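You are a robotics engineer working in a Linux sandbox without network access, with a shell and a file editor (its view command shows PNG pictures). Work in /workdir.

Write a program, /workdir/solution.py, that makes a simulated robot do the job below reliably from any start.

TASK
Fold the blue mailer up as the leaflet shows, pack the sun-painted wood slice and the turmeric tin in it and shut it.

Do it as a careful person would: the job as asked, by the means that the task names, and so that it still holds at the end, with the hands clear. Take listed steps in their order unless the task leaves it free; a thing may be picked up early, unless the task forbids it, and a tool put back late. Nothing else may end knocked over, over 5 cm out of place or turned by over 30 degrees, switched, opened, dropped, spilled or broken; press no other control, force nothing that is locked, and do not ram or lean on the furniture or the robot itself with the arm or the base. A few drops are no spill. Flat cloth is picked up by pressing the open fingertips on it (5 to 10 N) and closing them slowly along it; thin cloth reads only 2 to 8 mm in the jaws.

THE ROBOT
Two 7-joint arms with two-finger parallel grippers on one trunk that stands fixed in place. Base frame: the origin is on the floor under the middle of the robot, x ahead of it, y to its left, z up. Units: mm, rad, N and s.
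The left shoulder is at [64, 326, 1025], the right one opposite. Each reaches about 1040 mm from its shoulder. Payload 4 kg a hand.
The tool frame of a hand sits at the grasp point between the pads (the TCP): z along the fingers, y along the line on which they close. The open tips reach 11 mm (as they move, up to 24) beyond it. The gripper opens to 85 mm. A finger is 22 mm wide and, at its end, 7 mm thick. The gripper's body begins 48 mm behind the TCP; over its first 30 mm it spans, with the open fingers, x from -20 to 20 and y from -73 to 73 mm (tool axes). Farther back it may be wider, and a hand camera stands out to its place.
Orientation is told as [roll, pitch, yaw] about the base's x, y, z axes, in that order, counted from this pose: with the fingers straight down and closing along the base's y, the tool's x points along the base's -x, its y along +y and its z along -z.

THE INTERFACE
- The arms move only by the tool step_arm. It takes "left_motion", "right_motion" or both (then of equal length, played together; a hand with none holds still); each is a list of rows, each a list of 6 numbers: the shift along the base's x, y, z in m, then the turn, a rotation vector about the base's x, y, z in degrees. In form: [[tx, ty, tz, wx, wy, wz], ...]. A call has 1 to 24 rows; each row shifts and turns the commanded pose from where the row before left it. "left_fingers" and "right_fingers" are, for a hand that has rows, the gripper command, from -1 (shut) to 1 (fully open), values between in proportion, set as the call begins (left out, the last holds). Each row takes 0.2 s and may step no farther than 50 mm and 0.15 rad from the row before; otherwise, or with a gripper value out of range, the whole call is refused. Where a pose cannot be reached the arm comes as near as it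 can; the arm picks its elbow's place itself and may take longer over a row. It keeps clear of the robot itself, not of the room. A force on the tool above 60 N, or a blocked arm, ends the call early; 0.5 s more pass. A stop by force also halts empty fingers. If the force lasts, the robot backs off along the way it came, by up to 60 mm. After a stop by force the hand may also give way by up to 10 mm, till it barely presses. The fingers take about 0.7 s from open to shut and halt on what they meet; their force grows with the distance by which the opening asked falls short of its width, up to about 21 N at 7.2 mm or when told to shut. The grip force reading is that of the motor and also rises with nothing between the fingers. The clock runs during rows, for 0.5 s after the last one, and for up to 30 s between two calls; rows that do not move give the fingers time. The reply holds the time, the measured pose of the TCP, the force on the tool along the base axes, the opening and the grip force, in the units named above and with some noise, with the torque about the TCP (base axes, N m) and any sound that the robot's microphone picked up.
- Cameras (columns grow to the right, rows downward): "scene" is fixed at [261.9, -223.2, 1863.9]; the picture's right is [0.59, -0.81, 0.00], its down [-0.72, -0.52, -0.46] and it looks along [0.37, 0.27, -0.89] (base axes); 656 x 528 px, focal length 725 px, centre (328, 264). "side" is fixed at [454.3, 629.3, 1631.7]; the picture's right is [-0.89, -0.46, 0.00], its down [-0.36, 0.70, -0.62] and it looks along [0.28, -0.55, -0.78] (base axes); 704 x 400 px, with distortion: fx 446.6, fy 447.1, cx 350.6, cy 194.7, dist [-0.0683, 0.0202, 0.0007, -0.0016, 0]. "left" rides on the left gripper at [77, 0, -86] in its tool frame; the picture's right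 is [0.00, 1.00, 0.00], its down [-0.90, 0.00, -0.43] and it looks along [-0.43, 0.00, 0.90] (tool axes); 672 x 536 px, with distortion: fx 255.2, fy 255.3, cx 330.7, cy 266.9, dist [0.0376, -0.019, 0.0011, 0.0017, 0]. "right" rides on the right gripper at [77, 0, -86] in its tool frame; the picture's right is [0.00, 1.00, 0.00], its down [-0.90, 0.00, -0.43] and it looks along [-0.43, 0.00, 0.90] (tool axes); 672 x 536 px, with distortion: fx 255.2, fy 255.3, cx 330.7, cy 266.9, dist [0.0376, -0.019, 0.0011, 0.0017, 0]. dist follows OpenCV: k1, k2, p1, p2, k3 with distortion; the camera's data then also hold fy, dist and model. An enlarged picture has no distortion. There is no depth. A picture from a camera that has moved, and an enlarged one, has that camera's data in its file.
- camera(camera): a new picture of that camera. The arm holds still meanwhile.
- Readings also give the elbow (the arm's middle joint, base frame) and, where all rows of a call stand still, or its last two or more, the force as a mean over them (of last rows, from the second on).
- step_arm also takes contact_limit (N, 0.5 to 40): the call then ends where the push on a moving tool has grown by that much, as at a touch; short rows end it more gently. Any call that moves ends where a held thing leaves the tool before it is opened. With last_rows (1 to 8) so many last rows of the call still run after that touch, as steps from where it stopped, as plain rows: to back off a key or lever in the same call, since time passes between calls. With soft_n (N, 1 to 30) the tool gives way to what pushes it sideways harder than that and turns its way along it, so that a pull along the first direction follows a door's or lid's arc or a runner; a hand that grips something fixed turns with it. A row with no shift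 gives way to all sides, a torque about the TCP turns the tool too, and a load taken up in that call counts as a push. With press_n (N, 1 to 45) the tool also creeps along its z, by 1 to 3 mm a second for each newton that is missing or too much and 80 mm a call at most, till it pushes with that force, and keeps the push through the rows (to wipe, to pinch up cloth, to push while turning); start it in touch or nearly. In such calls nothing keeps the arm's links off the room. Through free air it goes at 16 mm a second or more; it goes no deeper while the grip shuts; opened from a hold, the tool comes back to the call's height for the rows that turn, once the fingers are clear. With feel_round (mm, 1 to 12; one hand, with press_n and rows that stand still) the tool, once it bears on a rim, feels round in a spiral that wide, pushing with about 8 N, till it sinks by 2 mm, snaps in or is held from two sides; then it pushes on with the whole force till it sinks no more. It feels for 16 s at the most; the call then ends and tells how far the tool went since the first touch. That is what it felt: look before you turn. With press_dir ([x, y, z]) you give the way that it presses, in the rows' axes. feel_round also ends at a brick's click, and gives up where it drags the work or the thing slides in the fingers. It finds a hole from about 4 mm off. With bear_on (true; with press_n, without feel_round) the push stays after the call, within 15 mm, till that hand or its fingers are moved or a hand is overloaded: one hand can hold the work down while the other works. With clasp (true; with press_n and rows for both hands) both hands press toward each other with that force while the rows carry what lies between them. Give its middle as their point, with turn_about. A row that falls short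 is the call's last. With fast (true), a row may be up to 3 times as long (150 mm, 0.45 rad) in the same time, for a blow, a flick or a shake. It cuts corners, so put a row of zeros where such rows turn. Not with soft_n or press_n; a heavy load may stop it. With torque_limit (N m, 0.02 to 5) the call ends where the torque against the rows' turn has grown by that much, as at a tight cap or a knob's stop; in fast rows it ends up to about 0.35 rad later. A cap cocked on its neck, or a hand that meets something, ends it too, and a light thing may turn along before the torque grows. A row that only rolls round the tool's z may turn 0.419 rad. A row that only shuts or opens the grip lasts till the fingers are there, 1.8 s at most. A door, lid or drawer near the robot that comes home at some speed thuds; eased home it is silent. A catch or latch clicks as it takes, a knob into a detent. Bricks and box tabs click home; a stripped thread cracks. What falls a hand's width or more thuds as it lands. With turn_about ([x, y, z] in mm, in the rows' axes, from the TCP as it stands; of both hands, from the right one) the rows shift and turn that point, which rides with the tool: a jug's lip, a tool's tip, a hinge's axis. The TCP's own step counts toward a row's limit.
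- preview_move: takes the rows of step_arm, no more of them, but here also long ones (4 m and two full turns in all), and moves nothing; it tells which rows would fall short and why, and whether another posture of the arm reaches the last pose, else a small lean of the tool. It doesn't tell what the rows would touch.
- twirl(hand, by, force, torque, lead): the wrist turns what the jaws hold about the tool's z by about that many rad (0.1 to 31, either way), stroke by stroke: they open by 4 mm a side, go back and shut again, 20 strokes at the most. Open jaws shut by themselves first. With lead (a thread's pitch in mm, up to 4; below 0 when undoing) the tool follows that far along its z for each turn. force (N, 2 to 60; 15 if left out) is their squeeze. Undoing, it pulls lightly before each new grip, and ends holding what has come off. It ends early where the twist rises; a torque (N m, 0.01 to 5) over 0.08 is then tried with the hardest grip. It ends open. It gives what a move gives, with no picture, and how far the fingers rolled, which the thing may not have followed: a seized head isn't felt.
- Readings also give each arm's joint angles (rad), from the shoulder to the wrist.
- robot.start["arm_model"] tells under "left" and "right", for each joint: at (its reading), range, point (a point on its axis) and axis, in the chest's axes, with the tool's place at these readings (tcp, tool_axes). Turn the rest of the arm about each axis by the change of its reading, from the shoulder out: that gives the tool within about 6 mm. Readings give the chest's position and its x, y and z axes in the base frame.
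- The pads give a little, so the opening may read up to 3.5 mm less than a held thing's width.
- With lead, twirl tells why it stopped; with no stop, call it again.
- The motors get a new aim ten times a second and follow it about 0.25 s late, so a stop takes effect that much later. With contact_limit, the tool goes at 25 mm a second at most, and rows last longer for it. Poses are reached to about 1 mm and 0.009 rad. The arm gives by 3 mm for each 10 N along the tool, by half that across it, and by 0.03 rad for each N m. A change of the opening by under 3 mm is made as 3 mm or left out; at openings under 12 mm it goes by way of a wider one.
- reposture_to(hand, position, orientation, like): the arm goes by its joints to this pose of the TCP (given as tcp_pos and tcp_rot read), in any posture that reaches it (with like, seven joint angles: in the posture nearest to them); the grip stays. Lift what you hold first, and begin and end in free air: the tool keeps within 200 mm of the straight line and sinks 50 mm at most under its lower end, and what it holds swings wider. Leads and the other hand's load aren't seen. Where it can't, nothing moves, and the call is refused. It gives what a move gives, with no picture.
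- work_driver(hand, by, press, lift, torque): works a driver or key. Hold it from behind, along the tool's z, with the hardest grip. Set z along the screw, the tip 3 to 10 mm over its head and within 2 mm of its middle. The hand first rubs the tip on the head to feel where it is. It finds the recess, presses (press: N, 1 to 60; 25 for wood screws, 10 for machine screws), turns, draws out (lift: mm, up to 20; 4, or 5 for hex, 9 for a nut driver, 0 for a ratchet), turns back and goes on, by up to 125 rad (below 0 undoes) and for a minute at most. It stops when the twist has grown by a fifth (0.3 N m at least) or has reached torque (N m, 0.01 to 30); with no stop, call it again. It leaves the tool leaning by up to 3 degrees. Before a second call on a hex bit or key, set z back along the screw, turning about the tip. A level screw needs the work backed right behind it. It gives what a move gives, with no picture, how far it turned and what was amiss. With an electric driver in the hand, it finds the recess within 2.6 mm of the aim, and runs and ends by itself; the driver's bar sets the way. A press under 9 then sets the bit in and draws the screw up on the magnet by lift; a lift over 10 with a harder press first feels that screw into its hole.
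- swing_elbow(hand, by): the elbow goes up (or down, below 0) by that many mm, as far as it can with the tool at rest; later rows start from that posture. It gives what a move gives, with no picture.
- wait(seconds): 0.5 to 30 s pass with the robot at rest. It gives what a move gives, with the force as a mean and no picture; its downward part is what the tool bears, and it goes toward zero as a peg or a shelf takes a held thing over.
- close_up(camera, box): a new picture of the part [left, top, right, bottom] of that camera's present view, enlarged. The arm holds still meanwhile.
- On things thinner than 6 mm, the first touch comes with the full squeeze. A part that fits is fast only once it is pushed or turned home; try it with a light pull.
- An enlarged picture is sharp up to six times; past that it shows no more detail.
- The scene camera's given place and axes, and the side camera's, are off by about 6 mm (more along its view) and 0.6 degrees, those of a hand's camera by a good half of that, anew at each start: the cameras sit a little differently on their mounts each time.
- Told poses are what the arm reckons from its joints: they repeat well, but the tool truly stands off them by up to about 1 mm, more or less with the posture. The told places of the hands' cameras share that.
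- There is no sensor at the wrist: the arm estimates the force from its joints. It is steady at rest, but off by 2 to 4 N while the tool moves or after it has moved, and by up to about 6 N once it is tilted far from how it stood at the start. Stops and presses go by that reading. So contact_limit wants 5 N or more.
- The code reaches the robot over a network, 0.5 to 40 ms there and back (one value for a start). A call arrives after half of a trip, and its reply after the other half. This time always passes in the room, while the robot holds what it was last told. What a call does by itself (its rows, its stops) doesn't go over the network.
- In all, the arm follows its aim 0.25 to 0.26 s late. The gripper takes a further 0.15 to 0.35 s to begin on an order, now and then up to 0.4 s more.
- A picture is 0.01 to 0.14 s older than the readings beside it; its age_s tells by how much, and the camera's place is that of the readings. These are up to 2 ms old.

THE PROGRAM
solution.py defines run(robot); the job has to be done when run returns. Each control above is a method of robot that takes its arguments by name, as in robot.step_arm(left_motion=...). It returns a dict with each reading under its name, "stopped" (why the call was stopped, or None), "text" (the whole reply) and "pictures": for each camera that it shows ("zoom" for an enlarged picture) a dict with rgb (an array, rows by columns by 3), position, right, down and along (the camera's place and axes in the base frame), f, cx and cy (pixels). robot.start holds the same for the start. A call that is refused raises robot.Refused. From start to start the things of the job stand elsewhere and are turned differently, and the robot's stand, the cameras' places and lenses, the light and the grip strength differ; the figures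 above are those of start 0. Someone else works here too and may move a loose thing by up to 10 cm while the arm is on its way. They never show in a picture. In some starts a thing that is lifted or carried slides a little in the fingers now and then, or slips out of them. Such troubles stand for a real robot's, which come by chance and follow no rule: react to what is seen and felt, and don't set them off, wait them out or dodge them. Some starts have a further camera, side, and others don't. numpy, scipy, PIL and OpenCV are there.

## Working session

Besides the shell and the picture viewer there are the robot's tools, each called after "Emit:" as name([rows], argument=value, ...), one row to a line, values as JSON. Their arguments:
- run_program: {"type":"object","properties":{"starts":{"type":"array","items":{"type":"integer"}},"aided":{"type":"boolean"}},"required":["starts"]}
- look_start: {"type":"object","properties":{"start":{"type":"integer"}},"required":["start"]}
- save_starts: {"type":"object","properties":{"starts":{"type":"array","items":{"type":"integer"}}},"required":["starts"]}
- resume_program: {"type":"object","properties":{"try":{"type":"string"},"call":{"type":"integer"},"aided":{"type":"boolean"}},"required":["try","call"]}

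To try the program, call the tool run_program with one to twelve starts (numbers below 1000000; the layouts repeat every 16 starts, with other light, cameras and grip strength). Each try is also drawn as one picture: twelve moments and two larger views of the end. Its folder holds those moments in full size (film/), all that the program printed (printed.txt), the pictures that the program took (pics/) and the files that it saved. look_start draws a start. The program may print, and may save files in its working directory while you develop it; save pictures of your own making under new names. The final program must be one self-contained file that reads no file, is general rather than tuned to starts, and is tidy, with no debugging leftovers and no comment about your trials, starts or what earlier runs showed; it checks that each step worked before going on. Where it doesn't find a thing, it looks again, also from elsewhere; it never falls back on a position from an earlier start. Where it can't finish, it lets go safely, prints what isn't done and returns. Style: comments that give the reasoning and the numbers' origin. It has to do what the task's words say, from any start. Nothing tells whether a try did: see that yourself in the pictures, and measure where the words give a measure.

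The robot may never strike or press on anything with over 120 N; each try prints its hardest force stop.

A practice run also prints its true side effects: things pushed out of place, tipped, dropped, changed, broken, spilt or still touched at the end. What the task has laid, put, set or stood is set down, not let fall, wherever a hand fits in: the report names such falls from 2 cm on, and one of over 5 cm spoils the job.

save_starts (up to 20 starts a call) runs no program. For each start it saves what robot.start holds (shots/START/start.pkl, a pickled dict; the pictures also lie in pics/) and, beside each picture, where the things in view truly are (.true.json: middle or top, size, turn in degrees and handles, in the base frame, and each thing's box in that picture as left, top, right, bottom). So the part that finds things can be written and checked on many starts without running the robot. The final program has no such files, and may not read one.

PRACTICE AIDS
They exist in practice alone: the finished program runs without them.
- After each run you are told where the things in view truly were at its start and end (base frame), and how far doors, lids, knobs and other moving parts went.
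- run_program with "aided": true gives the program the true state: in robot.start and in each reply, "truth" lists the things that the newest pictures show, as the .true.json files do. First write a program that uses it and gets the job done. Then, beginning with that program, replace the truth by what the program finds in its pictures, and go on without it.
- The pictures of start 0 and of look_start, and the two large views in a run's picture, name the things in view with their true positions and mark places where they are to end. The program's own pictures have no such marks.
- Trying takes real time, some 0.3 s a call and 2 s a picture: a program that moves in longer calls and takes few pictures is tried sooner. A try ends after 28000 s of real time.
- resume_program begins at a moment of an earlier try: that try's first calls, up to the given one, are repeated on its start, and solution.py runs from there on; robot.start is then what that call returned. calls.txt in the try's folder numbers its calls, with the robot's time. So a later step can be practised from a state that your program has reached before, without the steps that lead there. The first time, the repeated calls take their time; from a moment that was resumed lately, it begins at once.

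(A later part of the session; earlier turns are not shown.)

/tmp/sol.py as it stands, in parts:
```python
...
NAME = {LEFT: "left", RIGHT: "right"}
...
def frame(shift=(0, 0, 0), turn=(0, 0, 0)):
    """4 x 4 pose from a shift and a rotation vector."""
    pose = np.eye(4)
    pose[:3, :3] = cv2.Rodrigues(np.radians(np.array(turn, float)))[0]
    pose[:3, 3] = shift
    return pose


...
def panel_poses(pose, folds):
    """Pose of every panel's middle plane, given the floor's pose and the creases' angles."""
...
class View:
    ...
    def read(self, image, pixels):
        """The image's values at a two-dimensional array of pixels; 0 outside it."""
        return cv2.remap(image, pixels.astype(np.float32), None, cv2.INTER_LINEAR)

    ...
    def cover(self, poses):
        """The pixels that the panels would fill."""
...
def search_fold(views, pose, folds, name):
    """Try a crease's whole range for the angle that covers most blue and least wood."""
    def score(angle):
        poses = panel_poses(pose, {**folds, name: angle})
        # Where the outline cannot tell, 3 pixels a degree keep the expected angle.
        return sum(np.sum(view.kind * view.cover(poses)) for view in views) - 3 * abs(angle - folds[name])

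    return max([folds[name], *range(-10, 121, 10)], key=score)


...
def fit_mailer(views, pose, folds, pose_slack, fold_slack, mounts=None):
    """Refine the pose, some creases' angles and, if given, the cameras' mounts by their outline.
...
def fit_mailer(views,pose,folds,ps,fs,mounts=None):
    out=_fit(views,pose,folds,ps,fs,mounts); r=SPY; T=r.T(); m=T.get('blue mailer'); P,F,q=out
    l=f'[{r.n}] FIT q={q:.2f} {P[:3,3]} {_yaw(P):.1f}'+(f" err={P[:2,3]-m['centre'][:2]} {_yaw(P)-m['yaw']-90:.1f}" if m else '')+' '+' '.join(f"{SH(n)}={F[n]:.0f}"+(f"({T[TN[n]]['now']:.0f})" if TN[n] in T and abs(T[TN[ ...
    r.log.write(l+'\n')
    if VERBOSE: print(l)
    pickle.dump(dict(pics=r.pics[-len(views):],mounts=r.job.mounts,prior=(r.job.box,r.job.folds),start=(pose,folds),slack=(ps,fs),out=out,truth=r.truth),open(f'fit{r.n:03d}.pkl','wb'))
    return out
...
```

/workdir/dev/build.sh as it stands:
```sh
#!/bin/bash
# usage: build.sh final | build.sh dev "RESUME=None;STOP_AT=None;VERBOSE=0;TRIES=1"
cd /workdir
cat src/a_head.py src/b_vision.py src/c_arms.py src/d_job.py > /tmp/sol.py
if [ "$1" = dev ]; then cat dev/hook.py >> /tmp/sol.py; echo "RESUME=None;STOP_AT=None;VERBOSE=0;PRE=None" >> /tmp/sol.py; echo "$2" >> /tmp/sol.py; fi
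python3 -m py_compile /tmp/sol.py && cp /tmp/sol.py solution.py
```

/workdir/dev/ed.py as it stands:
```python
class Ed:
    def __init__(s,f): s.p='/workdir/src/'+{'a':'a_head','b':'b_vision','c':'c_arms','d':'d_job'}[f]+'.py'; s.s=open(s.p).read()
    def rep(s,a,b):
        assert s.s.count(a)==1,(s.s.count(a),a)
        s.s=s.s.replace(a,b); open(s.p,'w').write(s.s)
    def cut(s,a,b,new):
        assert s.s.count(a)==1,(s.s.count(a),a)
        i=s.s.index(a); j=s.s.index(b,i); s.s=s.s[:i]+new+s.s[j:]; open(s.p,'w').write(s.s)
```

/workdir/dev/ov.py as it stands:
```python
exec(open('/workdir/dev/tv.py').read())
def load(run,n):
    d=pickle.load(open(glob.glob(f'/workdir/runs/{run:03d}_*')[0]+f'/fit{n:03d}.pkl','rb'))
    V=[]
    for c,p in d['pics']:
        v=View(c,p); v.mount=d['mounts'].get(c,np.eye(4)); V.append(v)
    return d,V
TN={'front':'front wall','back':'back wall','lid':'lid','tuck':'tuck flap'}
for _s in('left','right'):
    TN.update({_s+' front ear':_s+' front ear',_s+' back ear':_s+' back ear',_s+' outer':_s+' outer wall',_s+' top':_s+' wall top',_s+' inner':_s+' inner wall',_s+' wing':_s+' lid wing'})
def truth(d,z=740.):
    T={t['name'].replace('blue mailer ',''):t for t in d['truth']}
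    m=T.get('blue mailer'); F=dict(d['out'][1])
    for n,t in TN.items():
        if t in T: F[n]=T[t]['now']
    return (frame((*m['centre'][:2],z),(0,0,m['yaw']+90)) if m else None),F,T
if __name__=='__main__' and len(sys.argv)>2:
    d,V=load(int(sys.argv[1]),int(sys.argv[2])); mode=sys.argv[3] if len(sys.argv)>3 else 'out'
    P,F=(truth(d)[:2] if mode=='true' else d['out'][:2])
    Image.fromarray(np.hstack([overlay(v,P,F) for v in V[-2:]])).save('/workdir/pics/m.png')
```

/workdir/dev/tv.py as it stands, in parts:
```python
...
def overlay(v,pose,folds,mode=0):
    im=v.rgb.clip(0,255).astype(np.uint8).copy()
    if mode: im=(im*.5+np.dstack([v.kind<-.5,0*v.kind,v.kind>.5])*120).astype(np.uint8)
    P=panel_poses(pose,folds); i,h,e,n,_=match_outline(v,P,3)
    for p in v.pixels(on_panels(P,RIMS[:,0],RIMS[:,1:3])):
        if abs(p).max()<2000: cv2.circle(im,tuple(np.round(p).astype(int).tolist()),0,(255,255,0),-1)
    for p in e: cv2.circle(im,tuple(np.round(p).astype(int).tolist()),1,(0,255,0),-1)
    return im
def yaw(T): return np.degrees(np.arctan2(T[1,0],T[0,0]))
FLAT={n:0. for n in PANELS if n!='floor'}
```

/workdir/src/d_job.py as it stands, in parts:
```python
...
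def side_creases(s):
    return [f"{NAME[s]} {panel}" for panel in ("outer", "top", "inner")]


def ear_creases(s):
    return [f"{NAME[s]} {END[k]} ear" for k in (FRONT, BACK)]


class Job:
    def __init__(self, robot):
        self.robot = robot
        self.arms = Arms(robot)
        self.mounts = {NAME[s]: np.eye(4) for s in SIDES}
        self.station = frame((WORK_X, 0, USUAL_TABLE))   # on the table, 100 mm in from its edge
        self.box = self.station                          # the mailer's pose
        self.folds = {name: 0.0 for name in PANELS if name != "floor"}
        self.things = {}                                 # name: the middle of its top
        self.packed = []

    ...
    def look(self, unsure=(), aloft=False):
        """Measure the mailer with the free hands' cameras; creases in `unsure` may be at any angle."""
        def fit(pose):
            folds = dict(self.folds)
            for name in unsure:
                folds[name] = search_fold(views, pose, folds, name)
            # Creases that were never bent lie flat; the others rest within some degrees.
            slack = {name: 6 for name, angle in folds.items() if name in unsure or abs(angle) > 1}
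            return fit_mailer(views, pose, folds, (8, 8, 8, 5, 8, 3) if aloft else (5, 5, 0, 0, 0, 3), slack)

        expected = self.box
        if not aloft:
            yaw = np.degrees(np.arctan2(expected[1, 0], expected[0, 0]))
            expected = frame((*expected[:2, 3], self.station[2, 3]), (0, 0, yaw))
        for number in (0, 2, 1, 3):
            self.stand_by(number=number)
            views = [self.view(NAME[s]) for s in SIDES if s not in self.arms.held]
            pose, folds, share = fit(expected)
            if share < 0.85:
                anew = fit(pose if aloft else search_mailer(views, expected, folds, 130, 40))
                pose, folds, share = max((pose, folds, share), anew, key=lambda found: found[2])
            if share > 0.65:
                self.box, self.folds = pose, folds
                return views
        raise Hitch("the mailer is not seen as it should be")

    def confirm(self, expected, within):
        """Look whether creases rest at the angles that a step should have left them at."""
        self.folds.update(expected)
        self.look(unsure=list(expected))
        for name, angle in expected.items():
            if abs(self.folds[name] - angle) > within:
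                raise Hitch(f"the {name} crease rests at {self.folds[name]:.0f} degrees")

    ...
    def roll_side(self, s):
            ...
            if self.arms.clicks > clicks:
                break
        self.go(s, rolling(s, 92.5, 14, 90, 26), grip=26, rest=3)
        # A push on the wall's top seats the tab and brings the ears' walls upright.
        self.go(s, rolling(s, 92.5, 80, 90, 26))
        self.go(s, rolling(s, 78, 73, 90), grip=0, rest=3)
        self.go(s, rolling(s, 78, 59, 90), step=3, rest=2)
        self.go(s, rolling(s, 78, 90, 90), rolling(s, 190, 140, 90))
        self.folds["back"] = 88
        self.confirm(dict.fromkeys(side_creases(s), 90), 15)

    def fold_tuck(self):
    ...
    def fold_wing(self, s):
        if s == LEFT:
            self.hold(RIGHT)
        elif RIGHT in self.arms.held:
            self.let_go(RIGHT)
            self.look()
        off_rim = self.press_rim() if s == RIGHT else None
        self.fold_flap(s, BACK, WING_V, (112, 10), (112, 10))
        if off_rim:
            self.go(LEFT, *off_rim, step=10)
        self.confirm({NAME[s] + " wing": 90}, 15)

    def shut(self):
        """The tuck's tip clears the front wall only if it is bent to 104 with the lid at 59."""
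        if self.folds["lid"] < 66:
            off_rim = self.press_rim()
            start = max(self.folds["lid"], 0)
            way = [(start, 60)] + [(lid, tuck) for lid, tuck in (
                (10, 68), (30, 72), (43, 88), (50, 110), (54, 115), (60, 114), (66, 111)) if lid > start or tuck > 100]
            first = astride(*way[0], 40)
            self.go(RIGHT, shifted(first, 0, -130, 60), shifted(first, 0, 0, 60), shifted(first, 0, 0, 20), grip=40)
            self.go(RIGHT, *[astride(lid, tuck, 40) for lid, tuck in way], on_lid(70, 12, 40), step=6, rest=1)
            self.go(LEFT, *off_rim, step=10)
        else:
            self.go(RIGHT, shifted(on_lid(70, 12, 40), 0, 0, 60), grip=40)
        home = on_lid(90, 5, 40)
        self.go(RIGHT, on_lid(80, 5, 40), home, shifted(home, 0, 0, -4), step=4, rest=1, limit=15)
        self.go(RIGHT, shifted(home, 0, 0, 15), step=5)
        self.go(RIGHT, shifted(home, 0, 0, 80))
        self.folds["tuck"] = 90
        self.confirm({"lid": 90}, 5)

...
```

View /workdir/runs/036_start0/film.png

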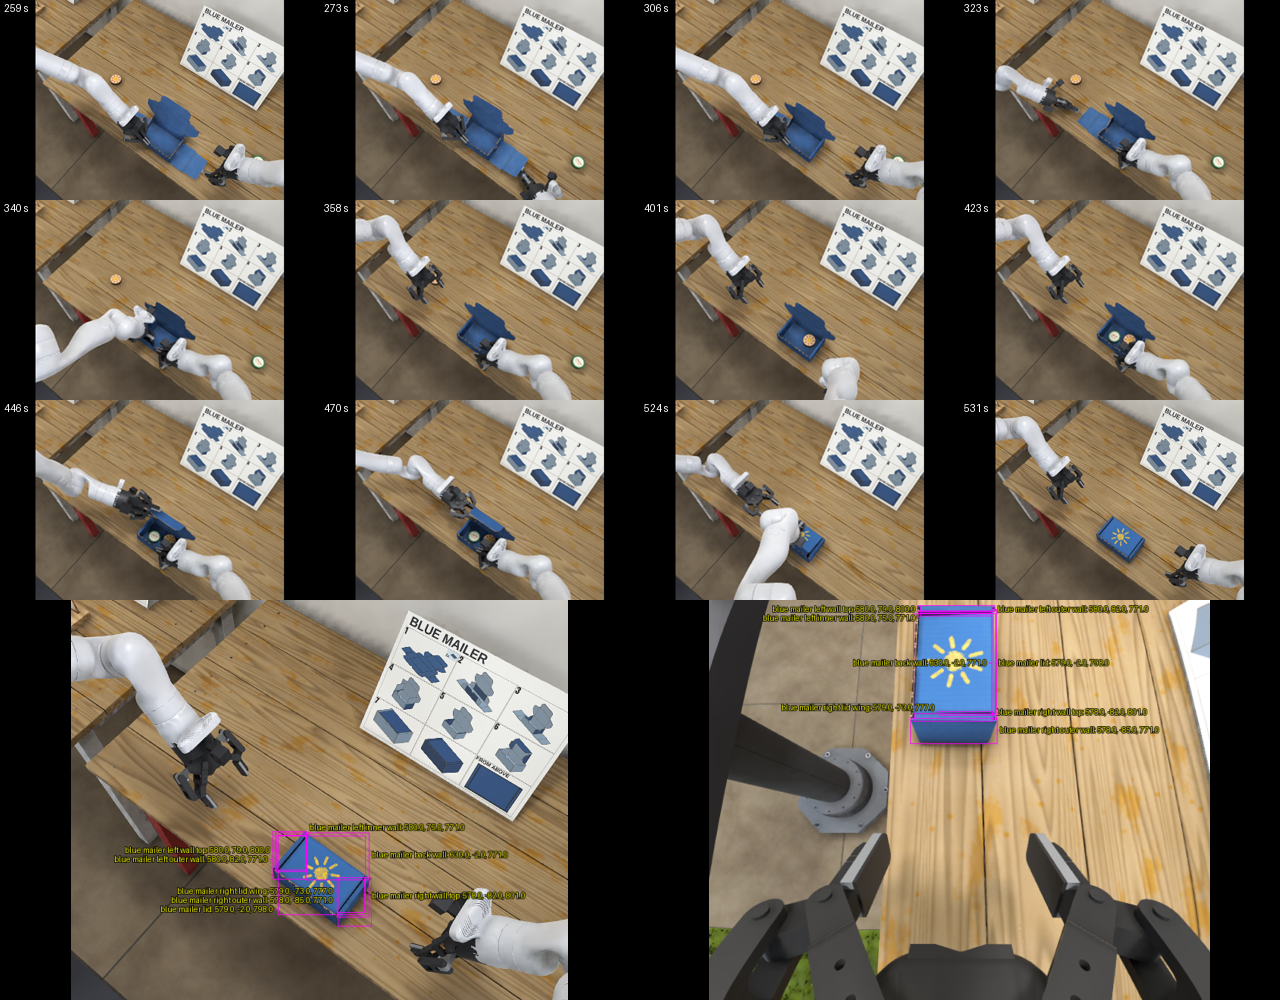

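```bash
cd /workdir; python3 - <<'E'
exec(open('/workdir/dev/ed.py').read())
e=Ed('d')
e.cut('        def fit(pose):','        expected = self.box','''        # Creases that were never bent lie flat; the others rest within some degrees.
        slack = {name: 6 for name, angle in self.folds.items()
                 if name in unsure or (abs(angle) > 1 and name not in self.locked)}
        pose_slack = (8, 8, 8, 5, 8, 3) if aloft else (5, 5, 0, 0, 0, 3)

        def fit(pose):
            pose, folds, share = fit_mailer(views, pose, self.folds, pose_slack, slack)
            other = dict(folds)
            for name in unsure:
                other[name] = search_fold(views, pose, other, name)
            return (pose, folds, share) if other == folds else fit_mailer(views, pose, other, pose_slack, slack)

''')
e.rep('''        self.things = {}  ''','''        self.locked = set()                              # creases that a finished side holds square
        self.things = {}  ''')
e.rep('''        self.folds["back"] = 88
        self.confirm(dict.fromkeys(side_creases(s), 90), 15)
''','''        self.folds["back"] = 89
        self.confirm(dict.fromkeys(side_creases(s), 90), 15)
        self.locked.update(["front", "back"] + side_creases(s) + ear_creases(s))
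        self.folds.update(dict.fromkeys(self.locked, 89.5))
''')
e.rep('self.confirm({NAME[s] + " wing": 90}, 15)','self.confirm({NAME[s] + " wing": 92}, 25)')
e.rep('''self.confirm({"lid": 90}, 5)''','''self.confirm({"lid": 91}, 6)''')
e=Ed('b')
e.rep("3 pixels a degree keep","10 pixels a degree keep")
e.rep("- 3 * abs(angle","- 10 * abs(angle")
e.rep("range(-10, 121, 10)","range(-10, 101, 10)")
E
cat > /tmp/c.py <<'E'
exec(open('/workdir/dev/ov.py').read().split("if __name__")[0])
def fit(V,pose,F,unsure,locked):
    slack={n:6 for n,a in F.items() if n in unsure or (abs(a)>1 and n not in locked)}; ps=(5,5,0,0,0,3)
    pose,folds,q=fit_mailer(V,pose,F,ps,slack); o=dict(folds)
    for n in unsure: o[n]=search_fold(V,pose,o,n)
    return (pose,folds,q) if o==folds else fit_mailer(V,pose,o,ps,slack)
L=[n for n in FLAT if 'ear' in n or n.split()[-1] in('front','back','outer','top','inner')]
for run,n,exp,locked in ((36,312,{'lid':91},L),(36,300,{'lid':91},L),(36,300,{'right wing':92},L),(36,280,{'right wing':92},L),(36,280,{'left wing':92},L),(36,269,{'left wing':92},L),(36,256,{'tuck':57},L),(36,269,{'tuck':57},L),(35,180,{'right outer':90,'right top':90,'right inner':90},[]),(36,178,{'right outer':90,'right top':90,'right inner':90},[]),(36,154,{'right outer':90,'right top':90,'right inner':90},[])):
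    d,V=load(run,n); P,F=d['prior']; P=frame((*P[:2,3],740.6),(0,0,yaw(P))); F={**F,**dict.fromkeys(locked,89.5),**exp}; Pt,Ft,T=truth(d)
    o=fit(V,P,F,list(exp),locked); print(run,n,o[0][:2,3]-Pt[:2,3],round(o[2],2),{k:(round(o[1][k]),round(Ft[k])) for k in exp})
E
python3 /tmp/c.py; dev/build.sh dev "TRIES=2"
```

```text
36 312 [0.58 1.48] 0.91 {'lid': (85, 92)}
36 300 [1.32 0.89] 0.83 {'lid': (0, 0)}
36 300 [1.46 0.92] 0.84 {'right wing': (90, 91)}
36 280 [-0.33  1.17] 0.89 {'right wing': (92, 1)}
36 280 [-0.22  1.2 ] 0.9 {'left wing': (93, 101)}
36 269 [0.93 0.85] 0.89 {'left wing': (1, 0)}
36 256 [1.84 0.57] 0.9 {'tuck': (57, 0)}
36 269 [1.1  0.78] 0.88 {'tuck': (57, 57)}
35 180 [1.61 0.9 ] 0.55 {'right outer': (41, 43), 'right top': (90, 5), 'right inner': (90, 69)}
36 178 [0.91 1.62] 0.76 {'right outer': (88, 90), 'right top': (90, 85), 'right inner': (90, 95)}
36 154 [1.31 0.63] 0.72 {'right outer': (-3, 0), 'right top': (90, 0), 'right inner': (90, 0)}
```

```bash
cd /workdir; cat > /tmp/c2.py <<'E'
exec(open('/tmp/c.py').read().split("for run,n,exp")[0])
d,V=load(36,312); P,F=d['prior']; F={**F,**dict.fromkeys(L,89.5),'lid':91}
o=fit(V,P,F,['lid'],L); print({k:round(v) for k,v in o[1].items()})
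Image.fromarray(np.hstack([cv2.resize(overlay(v,*o[:2])[:260,200:480],None,fx=2.3,fy=2.3) for v in V])).save('/workdir/pics/m.png')
for a in range(60,101,5):
    Ps=panel_poses(o[0],{**o[1],'lid':a}); print(a,sum(np.sum(v.kind*v.cover(Ps)) for v in V))
E
python3 /tmp/c2.py
```

```text
{'front': 90, 'back': 90, 'lid': 85, 'tuck': 90, 'left front ear': 90, 'left back ear': 90, 'left outer': 90, 'left top': 90, 'left inner': 90, 'left wing': 100, 'right front ear': 90, 'right back ear': 90, 'right outer': 90, 'right top': 90, 'right inner': 90, 'right wing': 82}
60 26200.0
65 26923.0
70 27985.0
75 29092.0
80 30016.0
85 30597.0
90 30658.0
95 30658.0
100 30658.0
```

View /workdir/pics/m.png

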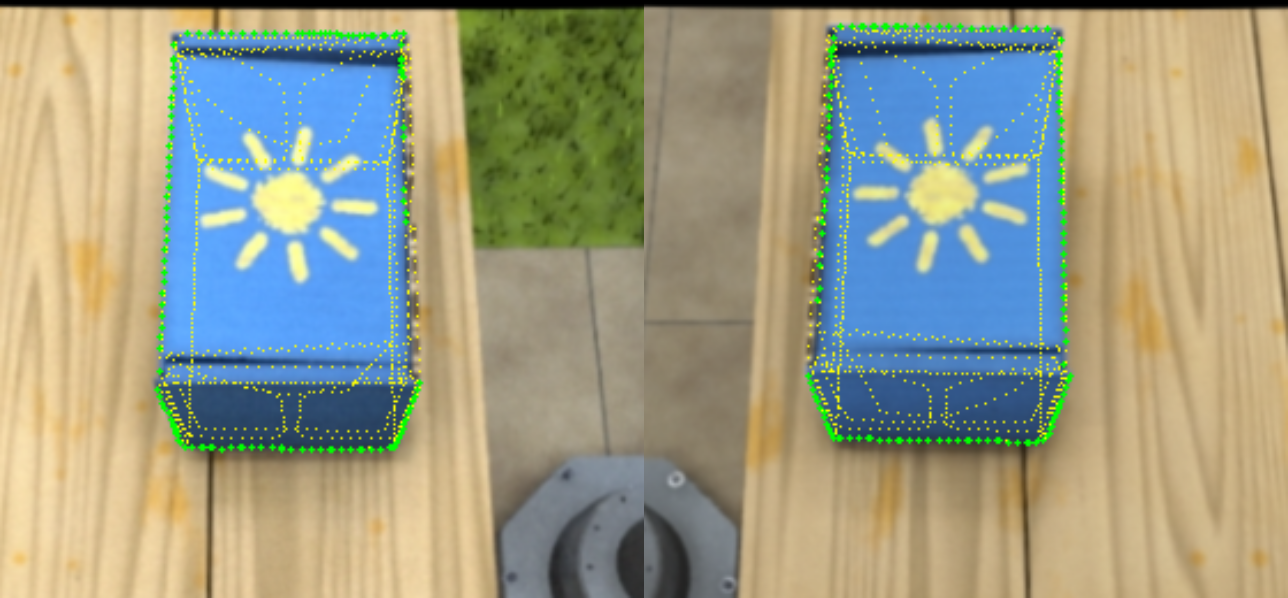

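```bash
cd /workdir; sed -i 's/self.confirm({"lid": 91}, 6)/self.confirm({"lid": 91}, 9)/' src/d_job.py; dev/build.sh dev "TRIES=3"
```

```text
(no output)
```

Emit:
run_program(starts=[1,2,3,4,5,6], aided=true)

```text
start 1: the program ran to its end; ended at 520 s after 312 calls; force stops 0; side effects: none; picture: runs/037_start1/film.png
truly, at the start (base frame, mm): blue mailer middle [599.0, -21.0, 741.0], turned -91.0 degrees; sun-painted wood slice middle [730.0, 212.0, 748.0], turned -62.0 degrees; blue mailer inside top [603.0, -21.0, 743.0], turned -91.0 degrees; turmeric tin middle [608.0, -297.0, 748.0], turned -71.0 degrees; blue mailer right inner wall middle [595.0, -198.0, 741.0], turned to -0.0 degrees (shut 90.0, open 0.0); blue mailer right front ear middle [517.0, -121.0, 741.0], turned to -0.0 degrees (shut 90.0, open 0.0); blue mailer right wall top middle [596.0, -166.0, 741.0], turned to -0.0 degrees (shut 90.0, open 0.0); blue mailer right outer wall middle [597.0, -134.0, 741.0], turned to -0.0 degrees (shut 90.0, open 0.0); blue mailer right back ear middle [677.0, -125.0, 741.0], turned to 0.0 degrees (shut 90.0, open 0.0); blue mailer front wall middle [518.0, -19.0, 741.0], turned to 0.0 degrees (shut 90.0, open 0.0)
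truly, at the end (base frame, mm): blue mailer middle [582.0, 0.0, 741.0], turned -90.0 degrees; sun-painted wood slice middle [602.0, -30.0, 751.0], turned -96.0 degrees; blue mailer inside top [586.0, 0.0, 743.0], turned -90.0 degrees; turmeric tin middle [574.0, 29.0, 751.0], turned -37.0 degrees; blue mailer left lid wing middle [634.0, 94.0, 851.0], turned to 0.2 degrees (shut 90.0, open 0.0); blue mailer right lid wing middle [634.0, -93.0, 851.0], turned to 1.1 degrees (shut 90.0, open 0.0); blue mailer left wall top middle [582.0, 80.0, 801.0], turned to 85.9 degrees (shut 90.0, open 0.0); blue mailer right wall top middle [582.0, -80.0, 801.0], turned to 85.4 degrees (shut 90.0, open 0.0); blue mailer left outer wall middle [582.0, 84.0, 771.0], turned to 89.5 degrees (shut 90.0, open 0.0); blue mailer right outer wall middle [582.0, -83.0, 771.0], turned to 89.5 degrees (shut 90.0, open 0.0); blue mailer left front ear middle [553.0, 80.0, 770.0], turned to 89.4 degrees (shut 90.0, open 0.0); blue mailer right front ear middle [553.0, -80.0, 770.0], turned to 89.4 degrees (shut 90.0, open 0.0); blue mailer left inner wall middle [582.0, 77.0, 772.0], turned to 93.4 degrees (shut 90.0, open 0.0); blue mailer right inner wall middle [582.0, -76.0, 772.0], turned to 93.9 degrees (shut 90.0, open 0.0); blue mailer left back ear middle [611.0, 80.0, 770.0], turned to 89.4 degrees (shut 90.0, open 0.0); blue mailer tuck flap middle [635.0, 0.0, 926.0], turned to -0.0 degrees (shut 90.0, open 0.0)
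truly, parts that move: blue mailer right inner wall turns from 90 (shut) to 0 (open) degrees: -0 at the start, -0 to 99.5 on the way, 93.9 at the end; blue mailer right front ear turns from 90 (shut) to 0 (open) degrees: -0 at the start, -37.3 to 172 on the way, 89.4 at the end; blue mailer right wall top turns from 90 (shut) to 0 (open) degrees: -0 at the start, -0 to 93.5 on the way, 85.4 at the end; blue mailer right outer wall turns from 90 (shut) to 0 (open) degrees: -0 at the start, -0 to 90.6 on the way, 89.5 at the end; blue mailer right back ear turns from 90 (shut) to 0 (open) degrees: 0 at the start, -31.7 to 172 on the way, 89.4 at the end; blue mailer front wall turns from 90 (shut) to 0 (open) degrees: 0 at the start, 0 to 151.8 on the way, 90.1 at the end; blue mailer left inner wall turns from 90 (shut) to 0 (open) degrees: -0 at the start, -0 to 109.4 on the way, 93.4 at the end; blue mailer left wall top turns from 90 (shut) to 0 (open) degrees: -0 at the start, -0.2 to 99.4 on the way, 85.9 at the end
While folding the tuck flap: a pose is out of reach.
The left hand draws back no further: a pose is out of reach.
While folding the tuck flap: a pose is out of reach.
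The left hand draws back no further: a pose is out of reach.
While folding the tuck flap: a pose is out of reach.
Not done: folding the tuck flap, folding the left wing, folding the right wing, shutting the lid.
The left hand draws back no further: a pose is out of reach.

start 2: the program ran to its end; ended at 463 s after 275 calls; force stops 0; side effects: none; picture: runs/037_start2/film.png
truly, at the start (base frame, mm): blue mailer middle [624.0, 69.0, 741.0], turned -104.0 degrees; sun-painted wood slice middle [629.0, 323.0, 748.0], turned -99.0 degrees; blue mailer inside top [628.0, 68.0, 743.0], turned -104.0 degrees; turmeric tin middle [761.0, -300.0, 748.0], turned -72.0 degrees; blue mailer left front ear middle [572.0, 188.0, 741.0], turned to -0.0 degrees (shut 90.0, open 0.0); blue mailer front wall middle [546.0, 89.0, 741.0], turned to 0.0 degrees (shut 90.0, open 0.0); blue mailer left wall top middle [659.0, 211.0, 741.0], turned to -0.0 degrees (shut 90.0, open 0.0); blue mailer left inner wall middle [667.0, 242.0, 741.0], turned to -0.0 degrees (shut 90.0, open 0.0); blue mailer left outer wall middle [651.0, 179.0, 741.0], turned to -0.0 degrees (shut 90.0, open 0.0); blue mailer left back ear middle [726.0, 150.0, 741.0], turned to 0.0 degrees (shut 90.0, open 0.0); blue mailer right front ear middle [522.0, -11.0, 741.0], turned to -0.0 degrees (shut 90.0, open 0.0); blue mailer back wall middle [703.0, 50.0, 741.0], turned to -0.0 degrees (shut 90.0, open 0.0); blue mailer right outer wall middle [597.0, -40.0, 741.0], turned to -0.0 degrees (shut 90.0, open 0.0); blue mailer right wall top middle [589.0, -72.0, 741.0], turned to -0.0 degrees (shut 90.0, open 0.0); blue mailer left lid wing middle [802.0, 121.0, 741.0], turned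 to 0.0 degrees (shut 90.0, open 0.0)
truly, at the end (base frame, mm): blue mailer middle [581.0, -2.0, 741.0], turned -90.0 degrees; sun-painted wood slice middle [742.0, 368.0, 748.0], turned -95.0 degrees; blue mailer inside top [585.0, -2.0, 743.0], turned -90.0 degrees; turmeric tin middle [761.0, -300.0, 748.0], turned -72.0 degrees; blue mailer right inner wall middle [581.0, -180.0, 742.0], turned to -0.0 degrees (shut 90.0, open 0.0); blue mailer left inner wall middle [581.0, 176.0, 742.0], turned to 0.0 degrees (shut 90.0, open 0.0); blue mailer right lid wing middle [678.0, -96.0, 841.0], turned to 1.1 degrees (shut 90.0, open 0.0); blue mailer left lid wing middle [679.0, 91.0, 840.0], turned to 0.2 degrees (shut 90.0, open 0.0); blue mailer right wall top middle [581.0, -148.0, 742.0], turned to 0.1 degrees (shut 90.0, open 0.0); blue mailer left wall top middle [581.0, 144.0, 742.0], turned to -0.0 degrees (shut 90.0, open 0.0); blue mailer right outer wall middle [581.0, -115.0, 742.0], turned to 0.2 degrees (shut 90.0, open 0.0); blue mailer left outer wall middle [581.0, 111.0, 742.0], turned to 0.2 degrees (shut 90.0, open 0.0); blue mailer right front ear middle [551.0, -78.0, 770.0], turned to 99.6 degrees (shut 90.0, open 0.0); blue mailer left front ear middle [551.0, 75.0, 770.0], turned to 96.7 degrees (shut 90.0, open 0.0); blue mailer left back ear middle [624.0, 77.0, 776.0], turned to 91.3 degrees (shut 90.0, open 0.0); blue mailer right back ear middle [624.0, -80.0, 776.0], turned to 93.9 degrees (shut 90.0, open 0.0)
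truly, parts that move: blue mailer left front ear turns from 90 (shut) to 0 (open) degrees: -0 at the start, -40.1 to 172 on the way, 96.7 at the end; blue mailer front wall turns from 90 (shut) to 0 (open) degrees: 0 at the start, 0 to 152.5 on the way, 88.6 at the end; blue mailer left wall top turns from 90 (shut) to 0 (open) degrees: -0 at the start, -0 to 0.1 on the way, -0 at the end; blue mailer left inner wall turns from 90 (shut) to 0 (open) degrees: -0 at the start, -0 to 0.1 on the way, 0 at the end; blue mailer left outer wall turns from 90 (shut) to 0 (open) degrees: -0 at the start, -0.2 to 0.9 on the way, 0.2 at the end; blue mailer left back ear turns from 90 (shut) to 0 (open) degrees: 0 at the start, -31.8 to 172 on the way, 91.3 at the end; blue mailer right front ear turns from 90 (shut) to 0 (open) degrees: -0 at the start, -40.1 to 172 on the way, 99.6 at the end; blue mailer back wall turns from 90 (shut) to 0 (open) degrees: -0 at the start, -0.2 to 150.5 on the way, 65 at the end
While folding the left ears: a flap and its wall were squeezed to 0.0 mm.
While folding the right ears: a flap and its wall were squeezed to 0.0 mm.
While folding the right ears: a flap and its wall were squeezed to 0.0 mm.
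While folding the right ears: a flap and its wall were squeezed to 0.0 mm.
Not done: folding the right ears, rolling the right side, rolling the left side, packing the wood slice, packing the turmeric tin, folding the tuck flap, folding the left wing, folding the right wing, shutting the lid.

start 3: the program ran to its end; ended at 531 s after 327 calls; force stops 0; side effects: none; picture: runs/037_start3/film.png
truly, at the start (base frame, mm): blue mailer middle [617.0, 39.0, 741.0], turned -100.0 degrees; sun-painted wood slice middle [810.0, 303.0, 748.0], turned -110.0 degrees; blue mailer inside top [621.0, 39.0, 743.0], turned -100.0 degrees; turmeric tin middle [574.0, -313.0, 748.0], turned -120.0 degrees; blue mailer right inner wall middle [587.0, -136.0, 741.0], turned to -0.0 degrees (shut 90.0, open 0.0); blue mailer right wall top middle [592.0, -104.0, 741.0], turned to -0.0 degrees (shut 90.0, open 0.0); blue mailer right front ear middle [521.0, -48.0, 741.0], turned to -0.0 degrees (shut 90.0, open 0.0); blue mailer right outer wall middle [598.0, -72.0, 741.0], turned to -0.0 degrees (shut 90.0, open 0.0); blue mailer right back ear middle [678.0, -75.0, 741.0], turned to 0.0 degrees (shut 90.0, open 0.0); blue mailer front wall middle [538.0, 53.0, 741.0], turned to 0.0 degrees (shut 90.0, open 0.0); blue mailer right lid wing middle [760.0, -80.0, 741.0], turned to 0.0 degrees (shut 90.0, open 0.0); blue mailer back wall middle [697.0, 26.0, 741.0], turned to -0.0 degrees (shut 90.0, open 0.0); blue mailer lid middle [775.0, 12.0, 741.0], turned to -0.0 degrees (shut 90.0, open 0.0); blue mailer left front ear middle [556.0, 154.0, 741.0], turned to -0.0 degrees (shut 90.0, open 0.0)
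truly, at the end (base frame, mm): blue mailer middle [583.0, -2.0, 741.0], turned -90.0 degrees; sun-painted wood slice middle [602.0, -31.0, 751.0], turned -140.0 degrees; blue mailer inside top [587.0, -2.0, 743.0], turned -90.0 degrees; turmeric tin middle [575.0, 29.0, 751.0], turned -71.0 degrees; blue mailer right lid wing middle [635.0, -95.0, 851.0], turned to 1.2 degrees (shut 90.0, open 0.0); blue mailer left lid wing middle [635.0, 92.0, 851.0], turned to 0.2 degrees (shut 90.0, open 0.0); blue mailer right wall top middle [583.0, -82.0, 801.0], turned to 82.5 degrees (shut 90.0, open 0.0); blue mailer left wall top middle [582.0, 79.0, 800.0], turned to 92.3 degrees (shut 90.0, open 0.0); blue mailer right outer wall middle [583.0, -85.0, 771.0], turned to 89.6 degrees (shut 90.0, open 0.0); blue mailer left outer wall middle [582.0, 82.0, 771.0], turned to 89.5 degrees (shut 90.0, open 0.0); blue mailer right front ear middle [554.0, -82.0, 770.0], turned to 89.4 degrees (shut 90.0, open 0.0); blue mailer left front ear middle [553.0, 78.0, 770.0], turned to 89.4 degrees (shut 90.0, open 0.0); blue mailer right inner wall middle [583.0, -78.0, 773.0], turned to 96.8 degrees (shut 90.0, open 0.0); blue mailer left inner wall middle [582.0, 75.0, 772.0], turned to 87.0 degrees (shut 90.0, open 0.0); blue mailer right back ear middle [612.0, -82.0, 770.0], turned to 89.4 degrees (shut 90.0, open 0.0); blue mailer tuck flap middle [636.0, -1.0, 926.0], turned to -0.0 degrees (shut 90.0, open 0.0)
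truly, parts that move: blue mailer right inner wall turns from 90 (shut) to 0 (open) degrees: -0 at the start, -0 to 109.2 on the way, 96.8 at the end; blue mailer right wall top turns from 90 (shut) to 0 (open) degrees: -0 at the start, -0 to 96.6 on the way, 82.5 at the end; blue mailer right front ear turns from 90 (shut) to 0 (open) degrees: -0 at the start, -35 to 172 on the way, 89.4 at the end; blue mailer right outer wall turns from 90 (shut) to 0 (open) degrees: -0 at the start, -0 to 90.6 on the way, 89.6 at the end; blue mailer right back ear turns from 90 (shut) to 0 (open) degrees: 0 at the start, -31.8 to 172 on the way, 89.4 at the end; blue mailer front wall turns from 90 (shut) to 0 (open) degrees: 0 at the start, 0 to 151 on the way, 90 at the end; blue mailer right lid wing turns from 90 (shut) to 0 (open) degrees: 0 at the start, 0 to 1.5 on the way, 1.2 at the end; blue mailer back wall turns from 90 (shut) to 0 (open) degrees: -0 at the start, -0.6 to 150.4 on the way, 89.5 at the end
While packing the turmeric tin: the right hand lost its hold.
While folding the tuck flap: a pose is out of reach.
The left hand draws back no further: a pose is out of reach.
While folding the tuck flap: a pose is out of reach.
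The left hand draws back no further: a pose is out of reach.
While folding the tuck flap: a pose is out of reach.
Not done: folding the tuck flap, folding the left wing, folding the right wing, shutting the lid.
The left hand draws back no further: a pose is out of reach.

start 4: the program ran to its end; ended at 655 s after 390 calls; force stops 0; side effects: none; picture: runs/037_start4/film.png
truly, at the start (base frame, mm): blue mailer middle [602.0, -7.0, 741.0], turned -82.0 degrees; sun-painted wood slice middle [652.0, 319.0, 748.0], turned -125.0 degrees; blue mailer inside top [606.0, -7.0, 743.0], turned -82.0 degrees; turmeric tin middle [637.0, -331.0, 748.0], turned -109.0 degrees; blue mailer left inner wall middle [578.0, 169.0, 741.0], turned to -0.0 degrees (shut 90.0, open 0.0); blue mailer left wall top middle [582.0, 137.0, 741.0], turned to -0.0 degrees (shut 90.0, open 0.0); blue mailer left front ear middle [509.0, 83.0, 741.0], turned to -0.0 degrees (shut 90.0, open 0.0); blue mailer left outer wall middle [587.0, 105.0, 741.0], turned to -0.0 degrees (shut 90.0, open 0.0); blue mailer right front ear middle [538.0, -120.0, 741.0], turned to -0.0 degrees (shut 90.0, open 0.0); blue mailer right inner wall middle [627.0, -183.0, 741.0], turned to -0.0 degrees (shut 90.0, open 0.0); blue mailer left back ear middle [667.0, 105.0, 741.0], turned to 0.0 degrees (shut 90.0, open 0.0); blue mailer right wall top middle [622.0, -152.0, 741.0], turned to -0.0 degrees (shut 90.0, open 0.0); blue mailer right outer wall middle [618.0, -119.0, 741.0], turned to -0.0 degrees (shut 90.0, open 0.0); blue mailer front wall middle [522.0, -18.0, 741.0], turned to 0.0 degrees (shut 90.0, open 0.0); blue mailer right back ear middle [695.0, -98.0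, 741.0], turned to 0.0 degrees (shut 90.0, open 0.0); blue mailer left lid wing middle [749.0, 107.0, 741.0], turned to 0.0 degrees (shut 90.0, open 0.0)
truly, at the end (base frame, mm): blue mailer middle [583.0, -1.0, 741.0], turned -90.0 degrees; sun-painted wood slice middle [599.0, -32.0, 751.0], turned -155.0 degrees; blue mailer inside top [587.0, -1.0, 743.0], turned -90.0 degrees; turmeric tin middle [576.0, 30.0, 751.0], turned -79.0 degrees; blue mailer right lid wing middle [634.0, -95.0, 851.0], turned to 1.0 degrees (shut 90.0, open 0.0); blue mailer left lid wing middle [635.0, 92.0, 851.0], turned to 0.2 degrees (shut 90.0, open 0.0); blue mailer right wall top middle [582.0, -81.0, 801.0], turned to 84.6 degrees (shut 90.0, open 0.0); blue mailer left wall top middle [583.0, 79.0, 801.0], turned to 87.4 degrees (shut 90.0, open 0.0); blue mailer right outer wall middle [582.0, -85.0, 771.0], turned to 89.5 degrees (shut 90.0, open 0.0); blue mailer left outer wall middle [583.0, 82.0, 771.0], turned to 89.5 degrees (shut 90.0, open 0.0); blue mailer left front ear middle [554.0, 79.0, 770.0], turned to 89.4 degrees (shut 90.0, open 0.0); blue mailer right inner wall middle [582.0, -78.0, 772.0], turned to 94.7 degrees (shut 90.0, open 0.0); blue mailer left inner wall middle [583.0, 75.0, 772.0], turned to 91.9 degrees (shut 90.0, open 0.0); blue mailer right back ear middle [611.0, -81.0, 770.0], turned to 89.4 degrees (shut 90.0, open 0.0); blue mailer tuck flap middle [636.0, -1.0, 926.0], turned to -0.0 degrees (shut 90.0, open 0.0); blue mailer left back ear middle [612.0, 79.0, 770.0], turned to 89.4 degrees (shut 90.0, open 0.0)
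truly, parts that move: blue mailer left inner wall turns from 90 (shut) to 0 (open) degrees: -0 at the start, -0 to 110.1 on the way, 91.9 at the end; blue mailer left wall top turns from 90 (shut) to 0 (open) degrees: -0 at the start, -0.2 to 99.1 on the way, 87.4 at the end; blue mailer left front ear turns from 90 (shut) to 0 (open) degrees: -0 at the start, -35.2 to 172 on the way, 89.4 at the end; blue mailer left outer wall turns from 90 (shut) to 0 (open) degrees: -0 at the start, -0.9 to 90.6 on the way, 89.5 at the end; blue mailer right front ear turns from 90 (shut) to 0 (open) degrees: -0 at the start, -35.2 to 172 on the way, 89.5 at the end; blue mailer right inner wall turns from 90 (shut) to 0 (open) degrees: -0 at the start, -0.1 to 109.7 on the way, 94.7 at the end; blue mailer left back ear turns from 90 (shut) to 0 (open) degrees: 0 at the start, -31 to 172 on the way, 89.4 at the end; blue mailer right wall top turns from 90 (shut) to 0 (open) degrees: -0 at the start, -0.1 to 91.5 on the way, 84.6 at the end
While folding the left ears: a flap and its wall were squeezed to 0.0 mm.
While folding the right ears: a flap and its wall were squeezed to 0.0 mm.
While folding the tuck flap: a pose is out of reach.
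The left hand draws back no further: a pose is out of reach.
While folding the tuck flap: a pose is out of reach.
The left hand draws back no further: a pose is out of reach.
While folding the tuck flap: a pose is out of reach.
Not done: folding the tuck flap, folding the left wing, folding the right wing, shutting the lid.
The left hand draws back no further: a pose is out of reach.

start 5: the program ran to its end; ended at 697 s after 415 calls; force stops 0; side effects: none; picture: runs/037_start5/film.png
truly, at the start (base frame, mm): blue mailer middle [616.0, 17.0, 741.0], turned -106.0 degrees; sun-painted wood slice middle [725.0, 302.0, 748.0], turned -87.0 degrees; blue mailer inside top [620.0, 16.0, 743.0], turned -106.0 degrees; turmeric tin middle [691.0, -283.0, 748.0], turned -71.0 degrees
truly, at the end (base frame, mm): blue mailer middle [569.0, 10.0, 741.0], turned -98.0 degrees; sun-painted wood slice middle [585.0, -22.0, 751.0], turned -151.0 degrees; blue mailer inside top [573.0, 9.0, 743.0], turned -98.0 degrees; turmeric tin middle [566.0, 40.0, 751.0], turned -47.0 degrees; blue mailer left wall top middle [581.0, 89.0, 800.0], turned to 94.2 degrees (shut 90.0, open 0.0); blue mailer left outer wall middle [581.0, 92.0, 771.0], turned to 89.6 degrees (shut 90.0, open 0.0); blue mailer right wall top middle [557.0, -70.0, 801.0], turned to 83.6 degrees (shut 90.0, open 0.0); blue mailer left front ear middle [551.0, 93.0, 770.0], turned to 89.4 degrees (shut 90.0, open 0.0); blue mailer left inner wall middle [580.0, 85.0, 771.0], turned to 85.1 degrees (shut 90.0, open 0.0); blue mailer left lid wing middle [580.0, 80.0, 777.0], turned to 91.7 degrees (shut 90.0, open 0.0); blue mailer left back ear middle [609.0, 85.0,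 769.0], turned to 89.5 degrees (shut 90.0, open 0.0); blue mailer right back ear middle [586.0, -74.0, 769.0], turned to 89.5 degrees (shut 90.0, open 0.0); blue mailer right outer wall middle [557.0, -73.0, 771.0], turned to 89.6 degrees (shut 90.0, open 0.0); blue mailer right inner wall middle [558.0, -66.0, 773.0], turned to 95.7 degrees (shut 90.0, open 0.0); blue mailer right lid wing middle [560.0, -61.0, 777.0], turned to 91.5 degrees (shut 90.0, open 0.0); blue mailer right front ear middle [528.0, -65.0, 770.0], turned to 89.4 degrees (shut 90.0, open 0.0)
truly, parts that move: blue mailer left inner wall turns from 90 (shut) to 0 (open) degrees: -0 at the start, -0 to 108.8 on the way, 85.1 at the end; blue mailer left front ear turns from 90 (shut) to 0 (open) degrees: -0 at the start, -35.6 to 172 on the way, 89.4 at the end; blue mailer left wall top turns from 90 (shut) to 0 (open) degrees: -0 at the start, -0.1 to 99.4 on the way, 94.2 at the end; blue mailer left outer wall turns from 90 (shut) to 0 (open) degrees: -0 at the start, -0.7 to 90.5 on the way, 89.6 at the end; blue mailer left back ear turns from 90 (shut) to 0 (open) degrees: 0 at the start, -30.2 to 172 on the way, 89.5 at the end; blue mailer front wall turns from 90 (shut) to 0 (open) degrees: 0 at the start, 0 to 151.5 on the way, 89.3 at the end; blue mailer right inner wall turns from 90 (shut) to 0 (open) degrees: -0 at the start, -0.1 to 108.9 on the way, 95.7 at the end; blue mailer right wall top turns from 90 (shut) to 0 (open) degrees: -0 at the start, -0.1 to 93.9 on the way, 83.6 at the end
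While packing the wood slice: the left hand lost its hold.
While folding the tuck flap: a pose is out of reach.
The left hand draws back no further: a pose is out of reach.
While folding the tuck flap: a pose is out of reach.
The left hand draws back no further: a pose is out of reach.
While folding the right wing: a flap and its wall were squeezed to 28.9 mm.
The mailer is folded, packed and shut.

start 6: the program ran to its end; ended at 66 s after 60 calls; force stops 0; side effects: none; picture: runs/037_start6/film.png
truly, at the start (base frame, mm): blue mailer middle [621.0, -43.0, 741.0], turned -122.0 degrees; sun-painted wood slice middle [729.0, 349.0, 748.0], turned -64.0 degrees; blue mailer inside top [624.0, -45.0, 743.0], turned -122.0 degrees; turmeric tin middle [686.0, -303.0, 748.0], turned -109.0 degrees; blue mailer right inner wall middle [527.0, -194.0, 741.0], turned to -0.0 degrees (shut 90.0, open 0.0); blue mailer right wall top middle [544.0, -167.0, 741.0], turned to -0.0 degrees (shut 90.0, open 0.0); blue mailer right outer wall middle [561.0, -139.0, 741.0], turned to -0.0 degrees (shut 90.0, open 0.0); blue mailer right front ear middle [499.0, -88.0, 741.0], turned to -0.0 degrees (shut 90.0, open 0.0); blue mailer right back ear middle [634.0, -172.0, 741.0], turned to 0.0 degrees (shut 90.0, open 0.0); blue mailer left front ear middle [607.0, 86.0, 741.0], turned to -0.0 degrees (shut 90.0, open 0.0); blue mailer front wall middle [552.0, 0.0, 741.0], turned to 0.0 degrees (shut 90.0, open 0.0); blue mailer right lid wing middle [708.0, -207.0, 741.0], turned to 0.0 degrees (shut 90.0, open 0.0); blue mailer back wall middle [690.0, -86.0, 741.0], turned to -0.0 degrees (shut 90.0, open 0.0); blue mailer left wall top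 middle [698.0, 81.0, 741.0], turned to -0.0 degrees (shut 90.0, open 0.0); blue mailer left outer wall middle [680.0, 53.0, 741.0], turned to -0.0 degrees (shut 90.0, open 0.0); blue mailer left inner wall middle [715.0, 108.0, 741.0], turned to -0.0 degrees (shut 90.0, open 0.0)
truly, at the end (base frame, mm): blue mailer middle [621.0, -43.0, 741.0], turned -122.0 degrees; sun-painted wood slice middle [729.0, 349.0, 748.0], turned -64.0 degrees; blue mailer inside top [624.0, -45.0, 743.0], turned -122.0 degrees; turmeric tin middle [686.0, -303.0, 748.0], turned -109.0 degrees; blue mailer right inner wall middle [527.0, -194.0, 741.0], turned to -0.0 degrees (shut 90.0, open 0.0); blue mailer right wall top middle [544.0, -167.0, 741.0], turned to -0.0 degrees (shut 90.0, open 0.0); blue mailer right back ear middle [634.0, -172.0, 741.0], turned to 0.0 degrees (shut 90.0, open 0.0); blue mailer right lid wing middle [708.0, -207.0, 741.0], turned to 0.0 degrees (shut 90.0, open 0.0); blue mailer right outer wall middle [561.0, -139.0, 741.0], turned to -0.0 degrees (shut 90.0, open 0.0); blue mailer left front ear middle [607.0, 86.0, 741.0], turned to -0.0 degrees (shut 90.0, open 0.0); blue mailer right front ear middle [499.0, -88.0, 741.0], turned to -0.0 degrees (shut 90.0, open 0.0); blue mailer left inner wall middle [715.0, 108.0, 741.0], turned to -0.0 degrees (shut 90.0, open 0.0); blue mailer back wall middle [690.0, -86.0, 741.0], turned to -0.0 degrees (shut 90.0, open 0.0); blue mailer lid middle [757.0, -127.0, 741.0], turned to -0.0 degrees (shut 90.0, open 0.0); blue mailer left wall top middle [698.0, 81.0, 741.0], turned to -0.0 degrees (shut 90.0, open 0.0); blue mailer tuck flap middle [821.0, -167.0, 741.0], turned to -0.0 degrees (shut 90.0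, open 0.0)
truly, parts that move: blue mailer right inner wall turns from 90 (shut) to 0 (open) degrees: -0 at the start, -0 to -0 on the way, -0 at the end; blue mailer right wall top turns from 90 (shut) to 0 (open) degrees: -0 at the start, -0 to -0 on the way, -0 at the end; blue mailer right outer wall turns from 90 (shut) to 0 (open) degrees: -0 at the start, -0 to -0 on the way, -0 at the end; blue mailer right front ear turns from 90 (shut) to 0 (open) degrees: -0 at the start, -0 to -0 on the way, -0 at the end; blue mailer right back ear turns from 90 (shut) to 0 (open) degrees: 0 at the start, 0 to 0 on the way, 0 at the end; blue mailer left front ear turns from 90 (shut) to 0 (open) degrees: -0 at the start, -0 to -0 on the way, -0 at the end; blue mailer front wall turns from 90 (shut) to 0 (open) degrees: 0 at the start, 0 to 0 on the way, 0 at the end; blue mailer right lid wing turns from 90 (shut) to 0 (open) degrees: 0 at the start, 0 to 0 on the way, 0 at the end
While finding the mailer and the things: the table's edge is not seen.
While finding the mailer and the things: the table's edge is not seen.
While finding the mailer and the things: the table's edge is not seen.
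Not done: finding the mailer and the things, making room round the blank, folding the front wall, folding the back wall, folding the left ears, folding the right ears, rolling the right side, rolling the left side, packing the wood slice, packing the turmeric tin, folding the tuck flap, folding the left wing, folding the right wing, shutting the lid.
```

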